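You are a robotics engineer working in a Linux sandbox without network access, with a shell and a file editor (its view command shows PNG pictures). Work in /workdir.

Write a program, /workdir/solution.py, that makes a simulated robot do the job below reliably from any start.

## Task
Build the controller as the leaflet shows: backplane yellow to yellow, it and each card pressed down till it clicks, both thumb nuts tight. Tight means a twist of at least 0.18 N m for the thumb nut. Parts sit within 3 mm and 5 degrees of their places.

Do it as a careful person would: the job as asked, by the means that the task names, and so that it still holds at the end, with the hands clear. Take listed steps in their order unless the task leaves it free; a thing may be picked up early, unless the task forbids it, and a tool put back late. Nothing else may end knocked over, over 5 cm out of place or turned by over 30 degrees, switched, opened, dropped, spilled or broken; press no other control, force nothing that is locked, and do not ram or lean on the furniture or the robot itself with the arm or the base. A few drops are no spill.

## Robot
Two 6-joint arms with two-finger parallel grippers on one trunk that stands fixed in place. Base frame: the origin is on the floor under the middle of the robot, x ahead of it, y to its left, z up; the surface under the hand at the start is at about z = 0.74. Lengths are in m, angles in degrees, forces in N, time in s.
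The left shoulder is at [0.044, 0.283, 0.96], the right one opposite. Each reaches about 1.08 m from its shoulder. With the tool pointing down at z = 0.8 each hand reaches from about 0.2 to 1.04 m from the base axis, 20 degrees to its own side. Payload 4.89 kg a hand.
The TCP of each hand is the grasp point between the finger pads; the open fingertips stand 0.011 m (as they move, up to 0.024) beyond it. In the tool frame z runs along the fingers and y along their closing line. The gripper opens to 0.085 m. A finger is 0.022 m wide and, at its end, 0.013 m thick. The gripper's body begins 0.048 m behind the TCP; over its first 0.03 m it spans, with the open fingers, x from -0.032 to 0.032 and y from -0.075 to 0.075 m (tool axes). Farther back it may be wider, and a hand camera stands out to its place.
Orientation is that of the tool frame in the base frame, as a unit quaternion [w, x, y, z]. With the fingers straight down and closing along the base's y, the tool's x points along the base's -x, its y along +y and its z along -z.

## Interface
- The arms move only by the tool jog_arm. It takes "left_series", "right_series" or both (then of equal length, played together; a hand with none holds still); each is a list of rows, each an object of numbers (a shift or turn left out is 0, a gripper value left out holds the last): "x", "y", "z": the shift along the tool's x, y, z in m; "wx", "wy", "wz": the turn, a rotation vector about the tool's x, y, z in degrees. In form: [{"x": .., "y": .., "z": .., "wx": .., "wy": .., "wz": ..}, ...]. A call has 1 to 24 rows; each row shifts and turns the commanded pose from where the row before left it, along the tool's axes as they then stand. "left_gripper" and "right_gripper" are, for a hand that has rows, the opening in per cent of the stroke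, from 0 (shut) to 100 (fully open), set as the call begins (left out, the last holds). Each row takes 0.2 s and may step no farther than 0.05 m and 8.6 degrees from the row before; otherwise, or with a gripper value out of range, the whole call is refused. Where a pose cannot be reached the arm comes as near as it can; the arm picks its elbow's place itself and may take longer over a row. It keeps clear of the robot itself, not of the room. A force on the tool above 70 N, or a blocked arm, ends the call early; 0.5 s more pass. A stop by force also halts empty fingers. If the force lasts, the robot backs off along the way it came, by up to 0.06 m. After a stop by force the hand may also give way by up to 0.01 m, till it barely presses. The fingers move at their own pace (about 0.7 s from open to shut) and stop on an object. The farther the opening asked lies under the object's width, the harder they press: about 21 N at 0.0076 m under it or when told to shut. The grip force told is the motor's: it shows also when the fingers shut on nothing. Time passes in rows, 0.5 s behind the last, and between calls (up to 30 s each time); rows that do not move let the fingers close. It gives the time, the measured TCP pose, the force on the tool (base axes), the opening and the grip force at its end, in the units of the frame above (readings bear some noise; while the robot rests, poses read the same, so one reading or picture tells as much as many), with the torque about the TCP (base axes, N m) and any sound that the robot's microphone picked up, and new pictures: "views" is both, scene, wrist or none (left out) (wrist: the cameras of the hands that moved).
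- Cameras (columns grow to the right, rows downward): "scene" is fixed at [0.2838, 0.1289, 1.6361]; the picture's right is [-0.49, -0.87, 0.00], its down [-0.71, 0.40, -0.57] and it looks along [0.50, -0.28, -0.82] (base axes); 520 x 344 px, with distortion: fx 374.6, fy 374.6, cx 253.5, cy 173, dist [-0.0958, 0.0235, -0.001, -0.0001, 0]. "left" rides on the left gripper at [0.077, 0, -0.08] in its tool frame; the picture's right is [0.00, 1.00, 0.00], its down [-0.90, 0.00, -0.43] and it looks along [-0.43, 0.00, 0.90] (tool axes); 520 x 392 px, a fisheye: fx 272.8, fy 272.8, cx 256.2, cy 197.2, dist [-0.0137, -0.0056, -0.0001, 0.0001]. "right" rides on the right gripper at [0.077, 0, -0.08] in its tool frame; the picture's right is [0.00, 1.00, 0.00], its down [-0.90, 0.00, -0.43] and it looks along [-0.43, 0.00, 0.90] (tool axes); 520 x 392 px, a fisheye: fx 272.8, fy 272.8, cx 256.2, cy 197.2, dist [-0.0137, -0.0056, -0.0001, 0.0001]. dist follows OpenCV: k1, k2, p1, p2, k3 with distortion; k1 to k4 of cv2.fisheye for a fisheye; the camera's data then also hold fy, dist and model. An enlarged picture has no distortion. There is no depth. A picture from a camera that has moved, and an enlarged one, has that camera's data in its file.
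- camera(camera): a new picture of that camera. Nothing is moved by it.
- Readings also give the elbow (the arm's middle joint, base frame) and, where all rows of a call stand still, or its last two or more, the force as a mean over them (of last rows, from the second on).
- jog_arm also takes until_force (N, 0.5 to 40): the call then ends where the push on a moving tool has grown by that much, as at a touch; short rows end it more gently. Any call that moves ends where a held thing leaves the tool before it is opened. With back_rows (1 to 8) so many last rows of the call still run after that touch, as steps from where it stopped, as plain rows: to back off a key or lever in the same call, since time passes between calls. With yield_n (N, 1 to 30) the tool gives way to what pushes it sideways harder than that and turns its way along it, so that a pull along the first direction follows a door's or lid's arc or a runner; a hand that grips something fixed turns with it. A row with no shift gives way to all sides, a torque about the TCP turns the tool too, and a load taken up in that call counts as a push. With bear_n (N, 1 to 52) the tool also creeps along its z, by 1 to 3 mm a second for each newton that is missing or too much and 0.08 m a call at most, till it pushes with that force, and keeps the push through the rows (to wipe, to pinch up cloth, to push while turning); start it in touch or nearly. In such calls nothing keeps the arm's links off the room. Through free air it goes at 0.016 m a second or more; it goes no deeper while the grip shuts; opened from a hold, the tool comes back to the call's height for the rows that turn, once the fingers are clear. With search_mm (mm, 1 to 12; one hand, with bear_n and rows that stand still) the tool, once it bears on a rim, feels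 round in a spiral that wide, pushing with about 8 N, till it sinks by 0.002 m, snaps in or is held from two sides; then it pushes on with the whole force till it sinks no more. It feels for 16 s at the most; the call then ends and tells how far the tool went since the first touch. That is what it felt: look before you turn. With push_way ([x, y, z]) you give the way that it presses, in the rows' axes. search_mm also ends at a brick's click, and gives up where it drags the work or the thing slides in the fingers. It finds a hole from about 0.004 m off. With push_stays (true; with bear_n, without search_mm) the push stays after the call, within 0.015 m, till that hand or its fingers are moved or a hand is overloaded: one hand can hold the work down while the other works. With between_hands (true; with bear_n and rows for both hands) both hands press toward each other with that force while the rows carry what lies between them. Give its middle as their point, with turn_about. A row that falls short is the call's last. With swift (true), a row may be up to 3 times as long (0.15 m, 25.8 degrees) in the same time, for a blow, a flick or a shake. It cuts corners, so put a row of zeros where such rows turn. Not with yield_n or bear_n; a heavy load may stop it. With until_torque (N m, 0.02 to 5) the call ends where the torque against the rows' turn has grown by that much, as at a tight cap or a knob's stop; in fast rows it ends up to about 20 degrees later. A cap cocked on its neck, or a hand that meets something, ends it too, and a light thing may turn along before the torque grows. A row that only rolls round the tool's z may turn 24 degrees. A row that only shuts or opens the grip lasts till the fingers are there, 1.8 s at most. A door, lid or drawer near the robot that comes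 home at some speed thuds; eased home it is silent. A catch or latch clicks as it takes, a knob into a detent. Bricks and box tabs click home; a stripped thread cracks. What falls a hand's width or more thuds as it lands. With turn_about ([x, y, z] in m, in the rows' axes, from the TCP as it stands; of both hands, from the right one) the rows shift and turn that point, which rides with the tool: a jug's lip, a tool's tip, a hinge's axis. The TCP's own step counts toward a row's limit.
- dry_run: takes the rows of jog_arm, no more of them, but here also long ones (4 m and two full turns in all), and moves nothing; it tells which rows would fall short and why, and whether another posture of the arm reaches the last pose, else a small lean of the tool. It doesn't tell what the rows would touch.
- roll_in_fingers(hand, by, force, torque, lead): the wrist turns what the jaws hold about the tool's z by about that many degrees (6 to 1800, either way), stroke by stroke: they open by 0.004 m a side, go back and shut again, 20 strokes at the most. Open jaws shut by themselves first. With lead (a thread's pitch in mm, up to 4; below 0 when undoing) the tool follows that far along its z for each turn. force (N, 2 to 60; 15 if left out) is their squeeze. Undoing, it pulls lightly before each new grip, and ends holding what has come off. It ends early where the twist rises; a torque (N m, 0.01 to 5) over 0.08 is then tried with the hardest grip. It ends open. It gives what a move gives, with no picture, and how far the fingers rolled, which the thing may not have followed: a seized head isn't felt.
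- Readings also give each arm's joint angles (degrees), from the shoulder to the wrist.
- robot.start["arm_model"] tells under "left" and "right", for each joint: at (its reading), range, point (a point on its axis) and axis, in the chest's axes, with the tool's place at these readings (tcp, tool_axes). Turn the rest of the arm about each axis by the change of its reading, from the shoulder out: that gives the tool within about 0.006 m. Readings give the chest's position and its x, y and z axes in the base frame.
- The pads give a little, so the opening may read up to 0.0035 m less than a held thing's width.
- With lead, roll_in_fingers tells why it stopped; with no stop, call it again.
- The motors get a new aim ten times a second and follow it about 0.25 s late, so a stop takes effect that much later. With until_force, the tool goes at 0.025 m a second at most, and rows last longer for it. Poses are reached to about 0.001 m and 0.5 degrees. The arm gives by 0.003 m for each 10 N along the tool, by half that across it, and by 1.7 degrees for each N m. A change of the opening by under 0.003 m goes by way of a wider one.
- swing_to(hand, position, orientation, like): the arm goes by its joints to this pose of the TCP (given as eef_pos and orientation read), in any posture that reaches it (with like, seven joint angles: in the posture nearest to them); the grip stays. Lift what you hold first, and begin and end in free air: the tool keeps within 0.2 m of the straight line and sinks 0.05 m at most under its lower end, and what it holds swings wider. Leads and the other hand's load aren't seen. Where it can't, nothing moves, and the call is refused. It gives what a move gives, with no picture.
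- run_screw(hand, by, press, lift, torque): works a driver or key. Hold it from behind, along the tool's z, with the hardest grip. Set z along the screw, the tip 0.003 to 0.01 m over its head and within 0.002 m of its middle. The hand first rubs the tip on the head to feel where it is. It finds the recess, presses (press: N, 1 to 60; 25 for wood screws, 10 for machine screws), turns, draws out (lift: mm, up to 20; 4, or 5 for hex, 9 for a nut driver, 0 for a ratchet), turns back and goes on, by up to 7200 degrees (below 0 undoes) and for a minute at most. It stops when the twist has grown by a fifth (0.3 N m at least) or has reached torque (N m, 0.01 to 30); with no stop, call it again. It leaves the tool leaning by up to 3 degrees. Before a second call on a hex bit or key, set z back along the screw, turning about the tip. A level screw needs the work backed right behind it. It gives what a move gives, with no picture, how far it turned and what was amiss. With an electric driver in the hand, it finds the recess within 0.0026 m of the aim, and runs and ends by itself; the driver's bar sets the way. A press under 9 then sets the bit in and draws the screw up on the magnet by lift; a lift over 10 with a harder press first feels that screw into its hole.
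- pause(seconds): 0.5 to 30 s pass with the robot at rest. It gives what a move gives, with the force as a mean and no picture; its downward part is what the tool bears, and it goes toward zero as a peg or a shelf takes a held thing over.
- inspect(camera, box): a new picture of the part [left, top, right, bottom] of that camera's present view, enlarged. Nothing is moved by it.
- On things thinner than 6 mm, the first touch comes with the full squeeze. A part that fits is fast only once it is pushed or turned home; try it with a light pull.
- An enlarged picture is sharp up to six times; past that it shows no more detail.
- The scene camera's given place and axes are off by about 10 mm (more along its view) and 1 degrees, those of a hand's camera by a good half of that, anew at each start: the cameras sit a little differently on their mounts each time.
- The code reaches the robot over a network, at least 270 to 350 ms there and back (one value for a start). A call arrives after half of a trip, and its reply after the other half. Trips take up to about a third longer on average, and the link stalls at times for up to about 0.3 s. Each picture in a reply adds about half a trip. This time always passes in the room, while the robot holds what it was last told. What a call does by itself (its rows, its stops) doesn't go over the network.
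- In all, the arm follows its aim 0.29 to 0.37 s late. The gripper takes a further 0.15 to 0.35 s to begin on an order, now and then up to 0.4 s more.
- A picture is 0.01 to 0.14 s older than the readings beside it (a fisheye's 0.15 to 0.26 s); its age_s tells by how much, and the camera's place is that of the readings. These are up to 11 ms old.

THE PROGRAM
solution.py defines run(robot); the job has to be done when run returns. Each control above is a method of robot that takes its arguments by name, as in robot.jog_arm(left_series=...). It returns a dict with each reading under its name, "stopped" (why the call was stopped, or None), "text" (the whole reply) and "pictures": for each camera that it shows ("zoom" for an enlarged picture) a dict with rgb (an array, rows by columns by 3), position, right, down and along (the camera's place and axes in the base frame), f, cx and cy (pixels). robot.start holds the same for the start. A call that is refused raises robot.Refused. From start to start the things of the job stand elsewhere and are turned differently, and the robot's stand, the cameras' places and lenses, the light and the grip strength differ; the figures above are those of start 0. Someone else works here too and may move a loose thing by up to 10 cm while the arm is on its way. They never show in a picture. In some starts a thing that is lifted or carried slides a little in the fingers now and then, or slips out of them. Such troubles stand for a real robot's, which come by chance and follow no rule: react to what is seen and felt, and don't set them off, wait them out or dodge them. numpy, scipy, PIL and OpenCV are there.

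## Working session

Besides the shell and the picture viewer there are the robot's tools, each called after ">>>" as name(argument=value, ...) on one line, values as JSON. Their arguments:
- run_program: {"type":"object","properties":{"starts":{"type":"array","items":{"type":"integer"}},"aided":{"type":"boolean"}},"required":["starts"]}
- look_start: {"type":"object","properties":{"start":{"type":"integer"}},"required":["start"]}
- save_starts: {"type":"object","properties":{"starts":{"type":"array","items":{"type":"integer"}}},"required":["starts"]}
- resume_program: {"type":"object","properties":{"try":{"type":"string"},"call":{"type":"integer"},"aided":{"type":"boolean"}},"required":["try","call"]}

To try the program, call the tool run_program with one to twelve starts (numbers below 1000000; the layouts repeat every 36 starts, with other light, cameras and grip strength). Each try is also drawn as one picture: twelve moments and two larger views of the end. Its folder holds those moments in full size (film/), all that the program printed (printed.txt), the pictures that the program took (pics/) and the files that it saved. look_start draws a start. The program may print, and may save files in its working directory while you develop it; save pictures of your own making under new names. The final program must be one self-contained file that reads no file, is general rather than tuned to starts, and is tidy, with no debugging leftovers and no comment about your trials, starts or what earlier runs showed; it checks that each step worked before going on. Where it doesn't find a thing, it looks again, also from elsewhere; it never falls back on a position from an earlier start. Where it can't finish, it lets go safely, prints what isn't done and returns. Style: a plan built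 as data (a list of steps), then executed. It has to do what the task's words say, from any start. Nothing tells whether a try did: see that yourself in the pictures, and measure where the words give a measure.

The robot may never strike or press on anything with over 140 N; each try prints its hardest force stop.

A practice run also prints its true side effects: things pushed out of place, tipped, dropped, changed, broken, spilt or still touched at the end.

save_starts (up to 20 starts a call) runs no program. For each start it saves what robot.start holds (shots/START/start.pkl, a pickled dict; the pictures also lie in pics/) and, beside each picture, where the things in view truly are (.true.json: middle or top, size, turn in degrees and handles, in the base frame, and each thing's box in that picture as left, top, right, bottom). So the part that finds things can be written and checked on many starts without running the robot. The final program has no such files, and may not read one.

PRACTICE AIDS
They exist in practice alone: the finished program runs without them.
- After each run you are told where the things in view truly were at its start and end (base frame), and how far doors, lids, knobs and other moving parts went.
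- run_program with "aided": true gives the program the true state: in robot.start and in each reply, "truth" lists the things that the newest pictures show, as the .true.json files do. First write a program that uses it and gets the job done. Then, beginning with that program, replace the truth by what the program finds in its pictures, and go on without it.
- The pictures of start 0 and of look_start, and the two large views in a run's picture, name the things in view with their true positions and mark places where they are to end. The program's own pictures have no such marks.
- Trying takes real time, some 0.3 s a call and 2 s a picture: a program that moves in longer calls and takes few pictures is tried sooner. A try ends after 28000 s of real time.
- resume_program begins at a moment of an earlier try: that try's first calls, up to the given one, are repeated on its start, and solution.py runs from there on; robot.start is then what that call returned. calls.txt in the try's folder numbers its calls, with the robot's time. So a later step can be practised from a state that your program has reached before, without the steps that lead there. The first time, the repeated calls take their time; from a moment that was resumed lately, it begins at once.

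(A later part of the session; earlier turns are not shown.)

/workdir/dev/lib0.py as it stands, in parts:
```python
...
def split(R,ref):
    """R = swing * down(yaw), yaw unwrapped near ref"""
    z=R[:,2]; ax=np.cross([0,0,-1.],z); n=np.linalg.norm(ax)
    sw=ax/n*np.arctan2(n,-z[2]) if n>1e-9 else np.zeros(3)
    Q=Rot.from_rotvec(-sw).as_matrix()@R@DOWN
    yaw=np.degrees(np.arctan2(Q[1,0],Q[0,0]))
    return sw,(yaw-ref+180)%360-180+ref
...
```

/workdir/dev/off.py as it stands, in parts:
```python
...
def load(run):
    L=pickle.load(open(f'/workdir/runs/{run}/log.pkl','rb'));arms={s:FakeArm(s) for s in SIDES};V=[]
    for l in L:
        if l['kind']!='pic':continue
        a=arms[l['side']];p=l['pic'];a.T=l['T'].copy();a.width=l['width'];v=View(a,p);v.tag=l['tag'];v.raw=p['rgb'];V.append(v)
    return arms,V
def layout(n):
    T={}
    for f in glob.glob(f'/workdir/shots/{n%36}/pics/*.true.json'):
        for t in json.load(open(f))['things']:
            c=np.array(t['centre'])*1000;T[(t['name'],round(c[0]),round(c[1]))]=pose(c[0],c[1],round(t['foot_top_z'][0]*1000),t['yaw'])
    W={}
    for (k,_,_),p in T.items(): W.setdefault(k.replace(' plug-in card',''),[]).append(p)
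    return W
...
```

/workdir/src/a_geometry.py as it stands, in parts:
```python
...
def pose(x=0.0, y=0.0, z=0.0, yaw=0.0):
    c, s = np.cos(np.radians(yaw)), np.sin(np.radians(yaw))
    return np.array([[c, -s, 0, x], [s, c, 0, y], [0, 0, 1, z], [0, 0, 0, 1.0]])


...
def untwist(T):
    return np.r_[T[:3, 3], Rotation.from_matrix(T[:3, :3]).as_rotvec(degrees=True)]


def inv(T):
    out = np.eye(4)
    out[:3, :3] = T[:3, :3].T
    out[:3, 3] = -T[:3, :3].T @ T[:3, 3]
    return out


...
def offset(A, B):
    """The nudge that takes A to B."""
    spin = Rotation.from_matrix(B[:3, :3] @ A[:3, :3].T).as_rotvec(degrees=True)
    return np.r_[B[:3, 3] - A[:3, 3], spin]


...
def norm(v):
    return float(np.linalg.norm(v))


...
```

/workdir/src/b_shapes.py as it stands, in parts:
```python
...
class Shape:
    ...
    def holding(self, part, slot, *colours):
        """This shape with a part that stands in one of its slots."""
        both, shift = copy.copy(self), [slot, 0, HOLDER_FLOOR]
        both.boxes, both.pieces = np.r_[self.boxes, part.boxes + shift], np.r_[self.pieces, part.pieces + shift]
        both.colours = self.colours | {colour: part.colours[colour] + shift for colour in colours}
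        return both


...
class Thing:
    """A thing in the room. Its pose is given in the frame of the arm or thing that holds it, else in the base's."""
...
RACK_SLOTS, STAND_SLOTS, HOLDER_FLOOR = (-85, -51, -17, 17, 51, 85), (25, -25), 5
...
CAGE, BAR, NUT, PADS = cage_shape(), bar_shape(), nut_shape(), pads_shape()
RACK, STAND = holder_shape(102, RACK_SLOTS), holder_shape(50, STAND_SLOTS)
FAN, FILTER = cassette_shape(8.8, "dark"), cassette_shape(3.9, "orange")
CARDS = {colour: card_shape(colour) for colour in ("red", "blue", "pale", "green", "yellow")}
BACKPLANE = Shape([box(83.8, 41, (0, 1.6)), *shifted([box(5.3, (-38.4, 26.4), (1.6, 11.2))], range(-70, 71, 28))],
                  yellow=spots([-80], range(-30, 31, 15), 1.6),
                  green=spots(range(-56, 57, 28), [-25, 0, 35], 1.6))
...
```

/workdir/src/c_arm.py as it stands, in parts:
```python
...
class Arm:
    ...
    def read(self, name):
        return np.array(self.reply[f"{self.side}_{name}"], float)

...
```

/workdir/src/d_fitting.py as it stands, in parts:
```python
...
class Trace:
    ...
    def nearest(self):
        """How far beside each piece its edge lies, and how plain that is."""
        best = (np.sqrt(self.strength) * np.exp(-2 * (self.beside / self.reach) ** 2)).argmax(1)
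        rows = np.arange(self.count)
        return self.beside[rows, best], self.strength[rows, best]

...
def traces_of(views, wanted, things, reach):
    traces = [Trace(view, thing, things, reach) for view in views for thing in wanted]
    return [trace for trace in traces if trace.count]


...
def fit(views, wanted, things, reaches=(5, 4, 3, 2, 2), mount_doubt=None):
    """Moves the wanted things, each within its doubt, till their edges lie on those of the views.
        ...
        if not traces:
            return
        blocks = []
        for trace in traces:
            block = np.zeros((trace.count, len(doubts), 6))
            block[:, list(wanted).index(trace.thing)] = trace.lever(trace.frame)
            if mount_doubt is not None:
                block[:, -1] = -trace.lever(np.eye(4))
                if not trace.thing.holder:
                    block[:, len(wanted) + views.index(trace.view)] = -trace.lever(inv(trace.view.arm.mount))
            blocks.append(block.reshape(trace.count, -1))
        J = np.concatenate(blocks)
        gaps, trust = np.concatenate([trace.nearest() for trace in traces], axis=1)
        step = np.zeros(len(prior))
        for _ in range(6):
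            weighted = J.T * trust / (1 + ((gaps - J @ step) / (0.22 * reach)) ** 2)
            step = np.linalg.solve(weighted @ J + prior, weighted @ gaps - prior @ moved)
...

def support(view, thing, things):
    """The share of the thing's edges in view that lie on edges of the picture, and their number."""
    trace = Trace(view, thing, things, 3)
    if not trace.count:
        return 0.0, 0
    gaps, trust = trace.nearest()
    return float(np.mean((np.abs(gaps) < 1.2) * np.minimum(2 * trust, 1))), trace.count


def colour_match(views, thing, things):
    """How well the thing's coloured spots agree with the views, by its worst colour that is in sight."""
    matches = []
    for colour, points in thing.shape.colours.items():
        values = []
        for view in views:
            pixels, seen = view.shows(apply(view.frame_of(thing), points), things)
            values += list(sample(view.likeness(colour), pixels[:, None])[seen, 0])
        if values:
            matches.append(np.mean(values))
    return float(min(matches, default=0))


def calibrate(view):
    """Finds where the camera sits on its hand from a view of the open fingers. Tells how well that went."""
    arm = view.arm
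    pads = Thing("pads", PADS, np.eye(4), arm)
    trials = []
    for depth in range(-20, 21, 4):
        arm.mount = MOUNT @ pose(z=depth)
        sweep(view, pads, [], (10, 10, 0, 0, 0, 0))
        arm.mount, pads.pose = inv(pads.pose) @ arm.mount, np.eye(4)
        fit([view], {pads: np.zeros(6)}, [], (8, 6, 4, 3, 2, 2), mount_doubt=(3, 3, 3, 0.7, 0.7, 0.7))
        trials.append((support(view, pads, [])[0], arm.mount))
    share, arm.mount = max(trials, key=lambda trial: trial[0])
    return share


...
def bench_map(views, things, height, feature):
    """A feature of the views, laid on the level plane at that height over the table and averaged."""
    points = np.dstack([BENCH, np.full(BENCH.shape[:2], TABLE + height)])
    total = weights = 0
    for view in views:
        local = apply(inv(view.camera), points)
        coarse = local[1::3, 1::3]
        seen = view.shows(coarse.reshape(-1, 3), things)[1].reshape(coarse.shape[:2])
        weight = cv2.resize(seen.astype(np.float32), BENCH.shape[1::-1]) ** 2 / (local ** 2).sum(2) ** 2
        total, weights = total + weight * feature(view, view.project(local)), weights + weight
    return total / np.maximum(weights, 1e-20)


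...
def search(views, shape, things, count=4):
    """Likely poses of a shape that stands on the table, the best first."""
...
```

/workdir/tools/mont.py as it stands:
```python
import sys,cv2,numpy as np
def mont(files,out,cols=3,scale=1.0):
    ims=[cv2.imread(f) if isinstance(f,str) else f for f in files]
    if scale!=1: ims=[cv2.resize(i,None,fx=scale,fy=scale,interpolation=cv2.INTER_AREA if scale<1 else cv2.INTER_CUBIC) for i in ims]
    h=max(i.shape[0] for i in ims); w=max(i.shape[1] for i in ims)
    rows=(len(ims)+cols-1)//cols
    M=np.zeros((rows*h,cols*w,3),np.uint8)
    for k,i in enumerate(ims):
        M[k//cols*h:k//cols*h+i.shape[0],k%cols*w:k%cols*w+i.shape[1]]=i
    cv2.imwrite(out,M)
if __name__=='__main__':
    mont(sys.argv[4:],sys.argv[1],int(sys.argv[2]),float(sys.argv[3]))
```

View /workdir/v/a.png

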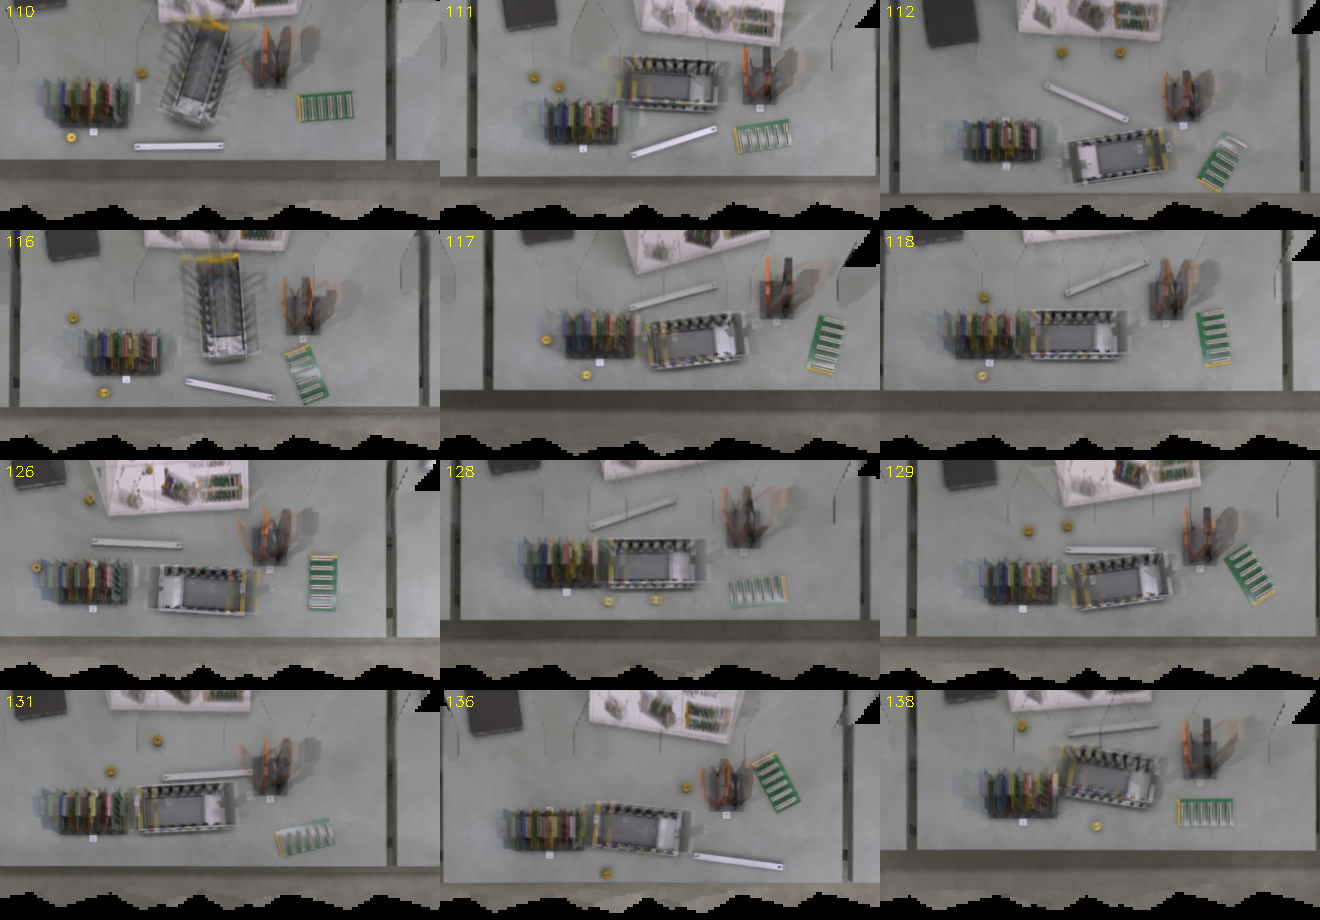

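View /workdir/v/b.png

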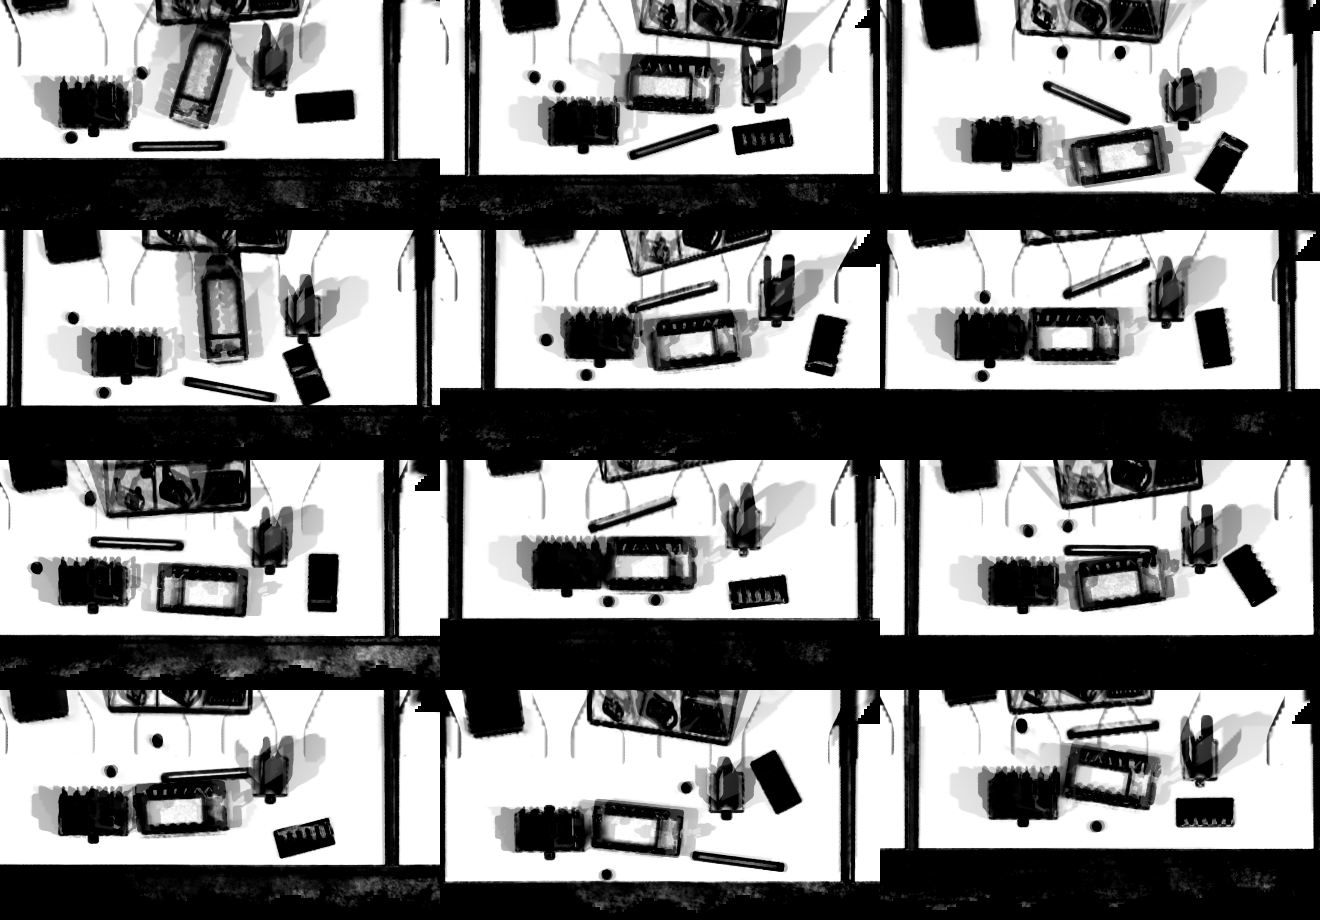

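```bash
cd /workdir && python3 - <<'E'
p='src/d_fitting.py';s=open(p).read()
old=s[s.index("def support("):s.index("def colour_match")]
new='''def support(views, thing, things):
    """The share of the thing's edges in view that lie on edges of the pictures."""
    found = [trace.nearest() for trace in traces_of(views, [thing], things, 3)]
    gaps, trust = np.concatenate(found + [np.zeros((2, 2))], axis=1)
    return float(np.mean((np.abs(gaps) < 1.2) * np.minimum(2 * trust, 1)))


'''
s=s.replace(old,new).replace("trials.append((support(view, pads, [])[0], arm.mount))","trials.append((support([view], pads, []), arm.mount))")
s=s.replace('''    """A feature of the views, laid on the level plane at that height over the table and averaged."""''','''    """A feature of the views, laid on the level plane at that height and averaged. It is 0 where none sees."""''')
open(p,'w').write(s)
E
cat > /tmp/t2.py <<'E'
exec(open('/workdir/dev/off.py').read())
ON_TABLE=(5,5,0.7,0.15,0.15,3)
import functools
LR=functools.reduce(lambda s,x:s.holding(CARDS['red'],x),RACK_SLOTS,RACK)
LS=STAND.holding(FAN,25).holding(FILTER,-25,'orange')
for run in sorted(glob.glob('/workdir/runs/021_*'))[int(sys.argv[1])::2]:
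    run=run.split('/')[-1];arms,V=load(run);W=layout(int(run[-3:]))
    for s,(m,c) in pickle.load(open(f'/workdir/runs/{run}/cal.pkl','rb')).items(): arms[s].mount,arms[s].table_colour=m,c
    S=[v for v in V if v.tag=='survey'];things=[]
    W['rack']=[pose(*(W['white'][0][:2,3]+W['blue'][0][:2,3])/2,740,-90)];W['stand']=[pose(*(W['fan cassette'][0][:2,3]+W['air filter'][0][:2,3])/2,740,-90)]
    print(run)
    for name,shape in (('card cage',CAGE),('rack',LR),('stand',LS),('backplane',BACKPLANE),('retaining bar',BAR),('thumb nut',NUT)):
        t=Thing(name,shape);out=[];t0=time.time()
        for sc,P in search(S,shape,things,3):
            t.pose=P;fit(S,{t:ON_TABLE},things+[t],(7,5,4,3,2,2))
            e=min((offset(w,t.pose) for w in W[name]),key=lambda e:norm(e[:2]))
            out.append((sc,support(S,t,things+[t]),colour_match(S,t,things+[t]),e,t.pose))
        print('  ',name[:9].ljust(9),' | '.join(f"{a:.2f} s{b:.2f} c{c:.2f} "+(f"{e[[0,1,2,5]].round(1)}" if norm(e[:2])<20 else '-') for a,b,c,e,_ in out),round(time.time()-t0))
        t.pose=out[0][4];things.append(t)
E
export OMP_NUM_THREADS=1 OPENBLAS_NUM_THREADS=1; (python3 /tmp/t2.py 0 > /tmp/o0 2>&1 & python3 /tmp/t2.py 1 > /tmp/o1 2>&1; wait); cat /tmp/o0 /tmp/o1
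```

```text
021_start110
   card cage 0.71 s0.76 c0.99 [-2.3 -1.   1.1 -0.2] | 0.57 s0.37 c0.98 - | 0.54 s0.41 c0.98 - 5
   rack      0.69 s0.78 c0.86 [ -0.7  -2.5  -1.1 179.3] | 0.48 s0.62 c0.29 - | 0.46 s0.58 c0.31 - 7
   stand     0.67 s0.77 c0.52 [-2.8 -1.4  0.  -0.3] | 0.51 s0.43 c0.46 - | 0.51 s0.49 c0.00 - 8
   backplane 1.05 s0.90 c0.68 [-2.6  0.9 -0.2  0.6] | 0.64 s0.70 c0.00 - | 0.63 s0.73 c0.00 - 6
   retaining 1.23 s0.91 c1.00 [ 0.  -1.4 -0.1 -0.3] | 1.10 s0.84 c0.95 [  0.3 -16.6  -0.2  -0.4] | 1.10 s0.78 c0.91 - 5
   thumb nut 1.07 s0.72 c0.93 [  0.9  -2.   -0.2 -88. ] | 0.90 s0.72 c0.94 [-1.4 -3.3 -0.  31. ] | 0.53 s0.73 c0.00 - 2
021_start112
   card cage 0.83 s0.75 c0.98 [-3.4 -0.9 -2.4  0.5] | 0.55 s0.31 c0.95 - | 0.54 s0.22 c0.98 - 5
   rack      0.72 s0.76 c0.79 [   0.1    0.1   -1.5 -180. ] | 0.51 s0.57 c0.36 - | 0.49 s0.55 c0.23 - 7
   stand     0.64 s0.74 c0.62 [-1.5 -1.7 -3.6  0.1] | 0.49 s0.51 c0.11 - | 0.46 s0.36 c0.03 - 8
   backplane 0.96 s0.75 c0.66 [-3.  -2.3  0.2  0.4] | 0.60 s0.60 c0.02 - | 0.51 s0.57 c0.00 - 7
   retaining 1.06 s0.76 c0.98 [  -1.4    1.     0.1 -179.7] | 0.95 s0.71 c0.94 [ -8.7 -15.6   0.1   0.3] | 0.95 s0.69 c0.92 - 6
   thumb nut 0.82 s0.58 c0.75 [  -3.7   -1.1   -0.  -142. ] | 0.77 s0.58 c0.86 [ -7.1   3.5  -0.1 154. ] | 0.42 s0.34 c0.38 - 2
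021_start117
   card cage 0.77 s0.78 c0.98 [-1.6 -1.1  0.2  0.5] | 0.62 s0.33 c0.90 - | 0.61 s0.35 c0.99 - 6
   rack      0.76 s0.75 c0.86 [  -2.5   -0.8   -1.  -179.9] | 0.51 s0.61 c0.52 - | 0.51 s0.63 c0.31 - 8
   stand     0.76 s0.80 c0.67 [-3.  -0.6 -0.3  0.5] | 0.59 s0.55 c0.00 - | 0.55 s0.46 c0.10 - 8
   backplane 0.90 s0.85 c0.71 [ 0.5 -1.6 -0.1  0.2] | 0.57 s0.66 c0.00 - | 0.53 s0.69 c0.00 - 6
   retaining 0.97 s0.96 c0.97 [-3.3 -1.   0.  -0. ] | 0.89 s0.88 c0.97 - | 0.87 s0.84 c0.93 - 5
   thumb nut 1.03 s0.89 c0.90 [-1.6 -0.7 -0.4 47. ] | 1.02 s0.86 c0.90 [  -1.8   -0.7   -0.3 -114. ] | 0.65 s0.20 c0.91 - 3
021_start126
   card cage 0.85 s0.83 c0.98 [-2.7  0.3 -0.5 -0.4] | 0.55 s0.38 c0.93 - | 0.55 s0.28 c0.89 - 5
   rack      0.77 s0.88 c0.78 [ -1.5  -0.3  -0.  179.5] | 0.52 s0.69 c0.37 - | 0.50 s0.68 c0.33 - 7
   stand     0.70 s0.86 c0.71 [-3.4 -1.3 -1.7  0. ] | 0.50 s0.52 c0.00 - | 0.47 s0.51 c0.50 - 8
   backplane 0.98 s0.87 c0.57 [-3.2 -0.5 -1.4 -0.4] | 0.64 s0.69 c0.00 - | 0.61 s0.70 c0.00 - 6
   retaining 1.03 s0.85 c0.99 [-2.  -0.4 -0.1 -0.1] | 0.94 s0.78 c0.94 [ -2.7 -16.1   0.1 179.8] | 0.94 s0.77 c0.93 - 6
   thumb nut 1.01 s0.89 c0.94 [ -1.   0.  -0. 169.] | 0.78 s0.56 c0.74 [-2.3 -0.   0.  26. ] | 0.51 s0.00 c0.62 - 2
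021_start129
   card cage 0.79 s0.84 c0.99 [-1.2 -0.9 -0.4 -0.4] | 0.64 s0.40 c0.97 - | 0.62 s0.37 c0.97 - 5
   rack      0.72 s0.87 c0.65 [ -1.7  -0.7   0.8 179.8] | 0.52 s0.69 c0.50 - | 0.51 s0.61 c0.38 - 8
   stand     0.74 s0.85 c0.66 [-2.1 -1.5 -1.   0.1] | 0.51 s0.51 c0.48 - | 0.44 s0.51 c0.18 - 8
   backplane 1.04 s0.95 c0.89 [-1.7 -0.3 -0.2 -0.1] | 0.66 s0.77 c0.00 - | 0.62 s0.75 c0.00 - 7
   retaining 0.95 s0.95 c0.84 [  -2.7   -0.7   -0.  -179.5] | 0.88 s0.85 c0.86 [-2.7 18.   0.2  0.5] | 0.84 s0.81 c0.86 - 6
   thumb nut 0.93 s0.67 c0.95 [  -3.4   -0.6   -0.  -163. ] | 0.93 s0.55 c0.95 [-3.1 -0.1 -0.  46. ] | 0.48 s0.50 c0.00 - 2
021_start136
   card cage 0.84 s0.83 c0.97 [ 1.  -0.  -0.7  0. ] | 0.59 s0.40 c0.85 - | 0.59 s0.42 c0.85 - 6
   rack      0.76 s0.85 c0.70 [   0.5   -0.1   -0.8 -179.9] | 0.47 s0.72 c0.25 - | 0.46 s0.69 c0.22 - 7
   stand     0.67 s0.76 c0.66 [-0.8 -1.2  0.  -0.3] | 0.47 s0.49 c0.01 - | 0.44 s0.45 c0.00 - 8
   backplane 0.92 s0.88 c0.78 [-0.6 -0.5  0.7 -0.2] | 0.72 s0.69 c0.00 - | 0.63 s0.74 c0.00 - 6
   retaining 1.22 s0.80 c0.97 [-0.5 -1.4  0.3 -0.4] | 1.08 s0.77 c0.92 [ -2.4 -15.7   0.3 179.6] | 1.06 s0.70 c0.88 - 5
   thumb nut 1.05 s0.90 c0.98 [   1.2   -0.8   -0.3 -143. ] | 0.95 s0.83 c0.90 [-0.7 -1.1  0.  78. ] | 0.52 s0.52 c0.07 - 2
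021_start111
   card cage 0.78 s0.76 c0.98 [-0.4 -0.5  0.5  0. ] | 0.54 s0.21 c0.98 - | 0.52 s0.34 c0.76 - 5
   rack      0.73 s0.80 c0.77 [ -0.3  -1.2  -0.2 179.8] | 0.52 s0.66 c0.55 - | 0.49 s0.61 c0.26 - 7
   stand     0.73 s0.86 c0.60 [ 0.3 -1.5 -1.2 -0.4] | 0.59 s0.56 c0.01 - | 0.49 s0.46 c0.07 - 8
   backplane 0.82 s0.96 c0.43 [ 0.4 -1.2 -0.9 -0.2] | 0.44 s0.73 c0.00 - | 0.44 s0.74 c0.00 - 6
   retaining 1.22 s0.92 c1.00 [-0.6 -0.1  0.4  0.4] | 1.07 s0.84 c0.93 [   4.5  -16.4    0.5 -179.6] | 1.07 s0.85 c0.94 [  -4.9   13.7    0.6 -179.6] 6
   thumb nut 0.96 s0.71 c0.95 [ -1.7  -2.1  -0.1 175. ] | 0.93 s0.71 c0.95 [ -3.5  -2.2  -0.1 121. ] | 0.49 s0.00 c0.00 - 2
021_start116
   card cage 0.75 s0.84 c0.93 [-2.6 -1.3  0.7  0.2] | 0.57 s0.44 c0.96 - | 0.56 s0.36 c0.95 - 5
   rack      0.69 s0.88 c0.75 [  -2.7   -0.3   -0.8 -179.9] | 0.50 s0.68 c0.22 - | 0.49 s0.69 c0.33 - 8
   stand     0.68 s0.89 c0.59 [-3.  -0.3  0.8  0.2] | 0.50 s0.56 c0.14 - | 0.45 s0.50 c0.02 - 9
   backplane 0.90 s0.92 c0.46 [-1.9  0.1  1.2 -0.2] | 0.55 s0.74 c0.00 - | 0.46 s0.77 c0.00 - 6
   retaining 1.24 s0.99 c0.98 [-2.7 -1.3 -0.2  0.3] | 1.08 s0.83 c0.89 - | 1.08 s0.94 c0.95 [  -5.4  -15.2   -0.2 -179.7] 7
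   thumb nut 1.08 s0.91 c0.95 [ -2.9  -0.3  -0.2 151. ] | 0.97 s0.92 c0.96 [-3.9  0.5 -0.1 73. ] | 0.47 s0.00 c0.66 - 2
021_start118
   card cage 0.70 s0.81 c0.91 [-4.3 -0.3 -0.5  0.2] | 0.52 s0.42 c0.94 - | 0.52 s0.46 c0.79 - 5
   rack      0.66 s0.84 c0.91 [ -4.1  -0.7  -1.8 179.6] | 0.51 s0.75 c0.44 - | 0.47 s0.69 c0.34 - 7
   stand     0.66 s0.84 c0.58 [-6.3 -0.6 -0.6  0.3] | 0.46 s0.54 c0.00 - | 0.45 s0.34 c0.29 - 7
   backplane 0.98 s0.88 c0.89 [-4.4  0.1 -0.4  0.2] | 0.61 s0.67 c0.00 - | 0.60 s0.70 c0.00 - 6
   retaining 0.87 s0.93 c0.92 [-8.8 -1.3 -0.4 -0.1] | 0.79 s0.81 c0.90 - | 0.78 s0.82 c0.87 [ -1.6 -19.4  -0.3  -0. ] 6
   thumb nut 1.00 s0.94 c0.88 [-4.1 -0.4 -0.3 70. ] | 0.94 s0.60 c0.96 [-5.4  0.1  0.  54. ] | 0.50 s0.57 c0.00 - 2
021_start128
   card cage 0.68 s0.75 c0.92 [-1.  -1.1  0.3  0.5] | 0.56 s0.35 c0.95 - | 0.51 s0.44 c0.73 - 6
   rack      0.67 s0.82 c0.96 [  -1.6   -1.8   -0.7 -180. ] | 0.53 s0.62 c0.52 - | 0.52 s0.64 c0.62 - 8
   stand     0.67 s0.79 c0.54 [-1.4 -2.5 -1.1  0.1] | 0.50 s0.40 c0.05 - | 0.47 s0.36 c0.52 - 8
   backplane 0.67 s0.75 c0.20 [-0.7 -1.4 -0.6  0.5] | 0.38 s0.59 c0.00 - | 0.37 s0.54 c0.00 - 6
   retaining 0.90 s0.89 c0.97 [  -3.    -1.8   -0.3 -179.6] | 0.83 s0.82 c0.97 - | 0.82 s0.74 c0.92 - 6
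   thumb nut 0.88 s0.92 c0.77 [ -1.4  -1.5  -0.  -85. ] | 0.79 s0.94 c0.65 [ -0.6  -2.   -0.  -54. ] | 0.36 s0.60 c0.91 - 2
021_start131
   card cage 0.70 s0.64 c0.73 [ 1.3 -2.3 -0.3  2.4] | 0.57 s0.45 c0.73 - | 0.56 s0.46 c0.80 - 6
   rack      0.78 s0.89 c0.71 [ -0.5  -1.5  -0.6 179.8] | 0.57 s0.70 c0.38 - | 0.53 s0.73 c0.34 - 7
   stand     0.71 s0.81 c0.68 [-1.3 -2.  -2.2  0.4] | 0.55 s0.55 c0.00 - | 0.53 s0.54 c0.00 - 9
   backplane 0.80 s0.84 c0.25 [-1.5 -1.2 -2.1  0.7] | 0.44 s0.63 c0.00 - | 0.42 s0.68 c0.00 - 6
   retaining 0.94 s0.92 c0.79 [ -1.8  -2.1  -0.4 179.3] | 0.84 s0.77 c0.81 - | 0.82 s0.87 c0.83 - 6
   thumb nut 0.99 s0.73 c0.98 [ -1.3  -1.4  -0.1 141. ] | 0.92 s0.57 c0.93 [ -2.8  -1.9  -0.  101. ] | 0.49 s0.56 c0.00 - 2
021_start138
   card cage 0.72 s0.75 c0.94 [-1.1 -0.9 -1.4 -0.2] | 0.50 s0.31 c0.81 - | 0.49 s0.36 c0.87 - 6
   rack      0.68 s0.85 c0.72 [ -1.1  -0.6  -1.5 179.7] | 0.53 s0.68 c0.38 - | 0.50 s0.68 c0.55 - 8
   stand     0.75 s0.83 c0.59 [-3.5 -2.  -0.9 -0.2] | 0.55 s0.51 c0.24 - | 0.51 s0.45 c0.14 - 8
   backplane 0.91 s0.87 c0.47 [-2.6 -1.5 -1.4 -0.6] | 0.52 s0.71 c0.00 - | 0.51 s0.66 c0.00 - 6
   retaining 0.83 s0.91 c0.90 [-4.5 -2.  -0.5 -0.7] | 0.80 s0.77 c0.40 - | 0.77 s0.72 c0.87 - 5
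   thumb nut 0.89 s0.57 c0.91 [ -3.3  -1.3  -0.  -26. ] | 0.85 s0.90 c0.73 [  -1.9   -1.5   -0.5 -112. ] | 0.50 s0.33 c0.00 - 2
```

```bash
cd /workdir && sed -i 's/                if not trace.thing.holder:/                if trace.thing.holder is not trace.view.arm:/' src/d_fitting.py && cat > /tmp/t3.py <<'E'
exec(open('/workdir/dev/off.py').read())
ON_TABLE=(5,5,0.2,0.05,0.05,3)
import functools
LR=functools.reduce(lambda s,x:s.holding(CARDS['red'],x),RACK_SLOTS,RACK)
LS=STAND.holding(FAN,25).holding(FILTER,-25,'orange')
E0=[];E1=[];D=[]
for run in sorted(glob.glob('/workdir/runs/021_*')):
    run=run.split('/')[-1];arms,V=load(run);W=layout(int(run[-3:]))
    for s,(m,c) in pickle.load(open(f'/workdir/runs/{run}/cal.pkl','rb')).items(): arms[s].mount,arms[s].table_colour=m,c
    S=[v for v in V if v.tag=='survey'];things=[]
    W['rack']=[pose(*(W['white'][0][:2,3]+W['blue'][0][:2,3])/2,740,-90)];W['stand']=[pose(*(W['fan cassette'][0][:2,3]+W['air filter'][0][:2,3])/2,740,-90)]
    for name,shape in (('card cage',CAGE),('rack',LR),('stand',LS),('backplane',BACKPLANE),('retaining bar',BAR),('thumb nut',NUT)):
        for w in W[name]:
            t=Thing(name,shape,w.copy());t.pose[2,3]=740;t.w=t.pose.copy();things.append(t)
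    err=lambda:np.array([offset(t.w,t.pose)[:2] for t in things])
    fit(S,{t:ON_TABLE for t in things},things,(7,5,4,3,2,2));e0=err();d=[]
    for a in arms.values():
        m0=a.mount.copy()
        pads=Thing('pads',PADS,np.eye(4),a)
        fit([v for v in V if v.arm is a],{pads:np.zeros(6)}|{t:ON_TABLE for t in things},things,(4,3,3,2,2),mount_doubt=(1.5,1.5,1.5,.5,.5,.5))
        d.append(untwist(inv(m0)@a.mount))
    fit(S,{t:ON_TABLE for t in things},things,(4,3,2,2));e1=err()
    print(run,e0.mean(0),e0.std(0),'->',e1.mean(0),e1.std(0),d[0],d[1]);E0.append(e0);E1.append(e1);D+=d
print(np.concatenate(E0).mean(0),np.concatenate(E0).std(0),np.concatenate(E1).mean(0),np.concatenate(E1).std(0),np.mean(D,0),np.std(D,0))
E
export OMP_NUM_THREADS=1 OPENBLAS_NUM_THREADS=1; time python3 /tmp/t3.py
```

```text
021_start110 [-1.3  -1.52] [1.23 1.29] -> [-1.25 -1.5 ] [0.73 0.89] [ 0.15 -0.26  0.13 -0.21 -0.01  0.07] [ 0.47  0.35 -0.16  0.15 -0.11  0.17]
021_start111 [-0.89 -1.24] [1.21 0.59] -> [-0.21 -1.2 ] [0.33 0.51] [0.08 0.11 0.03 0.03 0.01 0.03] [ 0.12 -0.28  0.09 -0.26 -0.08 -0.11]
021_start112 [-1.44 -0.42] [1.77 0.97] -> [-2.3  -1.57] [2.34 1.22] [ 1.2   0.32 -0.72 -0.02 -0.37  0.42] [ 1.21  0.46 -0.14  0.24 -0.39  0.36]
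021_start116 [-2.74 -0.41] [0.57 0.6 ] -> [-1.19 -0.97] [0.5  0.25] [ 0.06  0.03  0.11 -0.02  0.01 -0.01] [ 0.57 -0.88  0.73 -0.43 -0.23  0.01]
021_start117 [-1.95 -0.95] [1.19 0.3 ] -> [-0.75 -0.87] [1.23 0.51] [-0.2  -0.23  0.06 -0.16  0.09 -0.09] [ 0.07 -0.23  0.11 -0.19 -0.04 -0.05]
021_start118 [-4.46  0.03] [2.81 1.56] -> [-1.93 -0.04] [3.33 1.29] [-0.04 -0.51  0.15 -0.38  0.04 -0.06] [ 0.25 -0.38  0.21 -0.26 -0.07  0.02]
021_start126 [-2.38 -0.41] [0.95 0.39] -> [-1.84 -1.06] [0.84 0.86] [ 0.07 -0.5   0.55 -0.25  0.01 -0.01] [ 0.87  0.05 -0.01  0.02 -0.27  0.27]
021_start128 [-1.55 -1.73] [0.81 0.51] -> [-0.94 -1.96] [0.67 0.38] [ 0.15 -0.15 -0.05 -0.13 -0.04  0.02] [ 0.21 -0.1   0.12 -0.1  -0.06  0.02]
021_start129 [-2.28 -0.66] [0.73 0.43] -> [-0.49 -0.09] [0.55 0.42] [ 0.14 -0.29  0.14 -0.24  0.01  0.09] [-0.16 -0.37  0.28 -0.24  0.07 -0.13]
021_start131 [-1.64 -1.27] [0.73 0.72] -> [-0.52 -1.46] [0.58 0.43] [-0.11 -0.35  0.09 -0.25  0.07 -0.03] [ 0.08 -0.02  0.08 -0.06  0.   -0.  ]
021_start136 [-0.04 -0.82] [0.69 0.38] -> [-1.25 -0.91] [0.9  0.25] [ 0.25  0.46 -0.01  0.28 -0.05  0.06] [ 0.86  0.32 -0.1   0.14 -0.31  0.12]
021_start138 [-2.77 -1.25] [1.21 0.54] -> [-1.64 -1.63] [0.69 0.37] [ 0.11 -0.39  0.12 -0.3  -0.01  0.03] [ 0.68 -0.01  0.02 -0.03 -0.25  0.11]
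[-1.95 -0.89] [1.68 0.93] [-1.19 -1.1 ] [1.49 0.9 ] [ 0.3  -0.12  0.08 -0.11 -0.08  0.05] [0.39 0.33 0.25 0.18 0.14 0.13]
real	1m36.043s
user	1m31.505s
sys	0m0.399s
```

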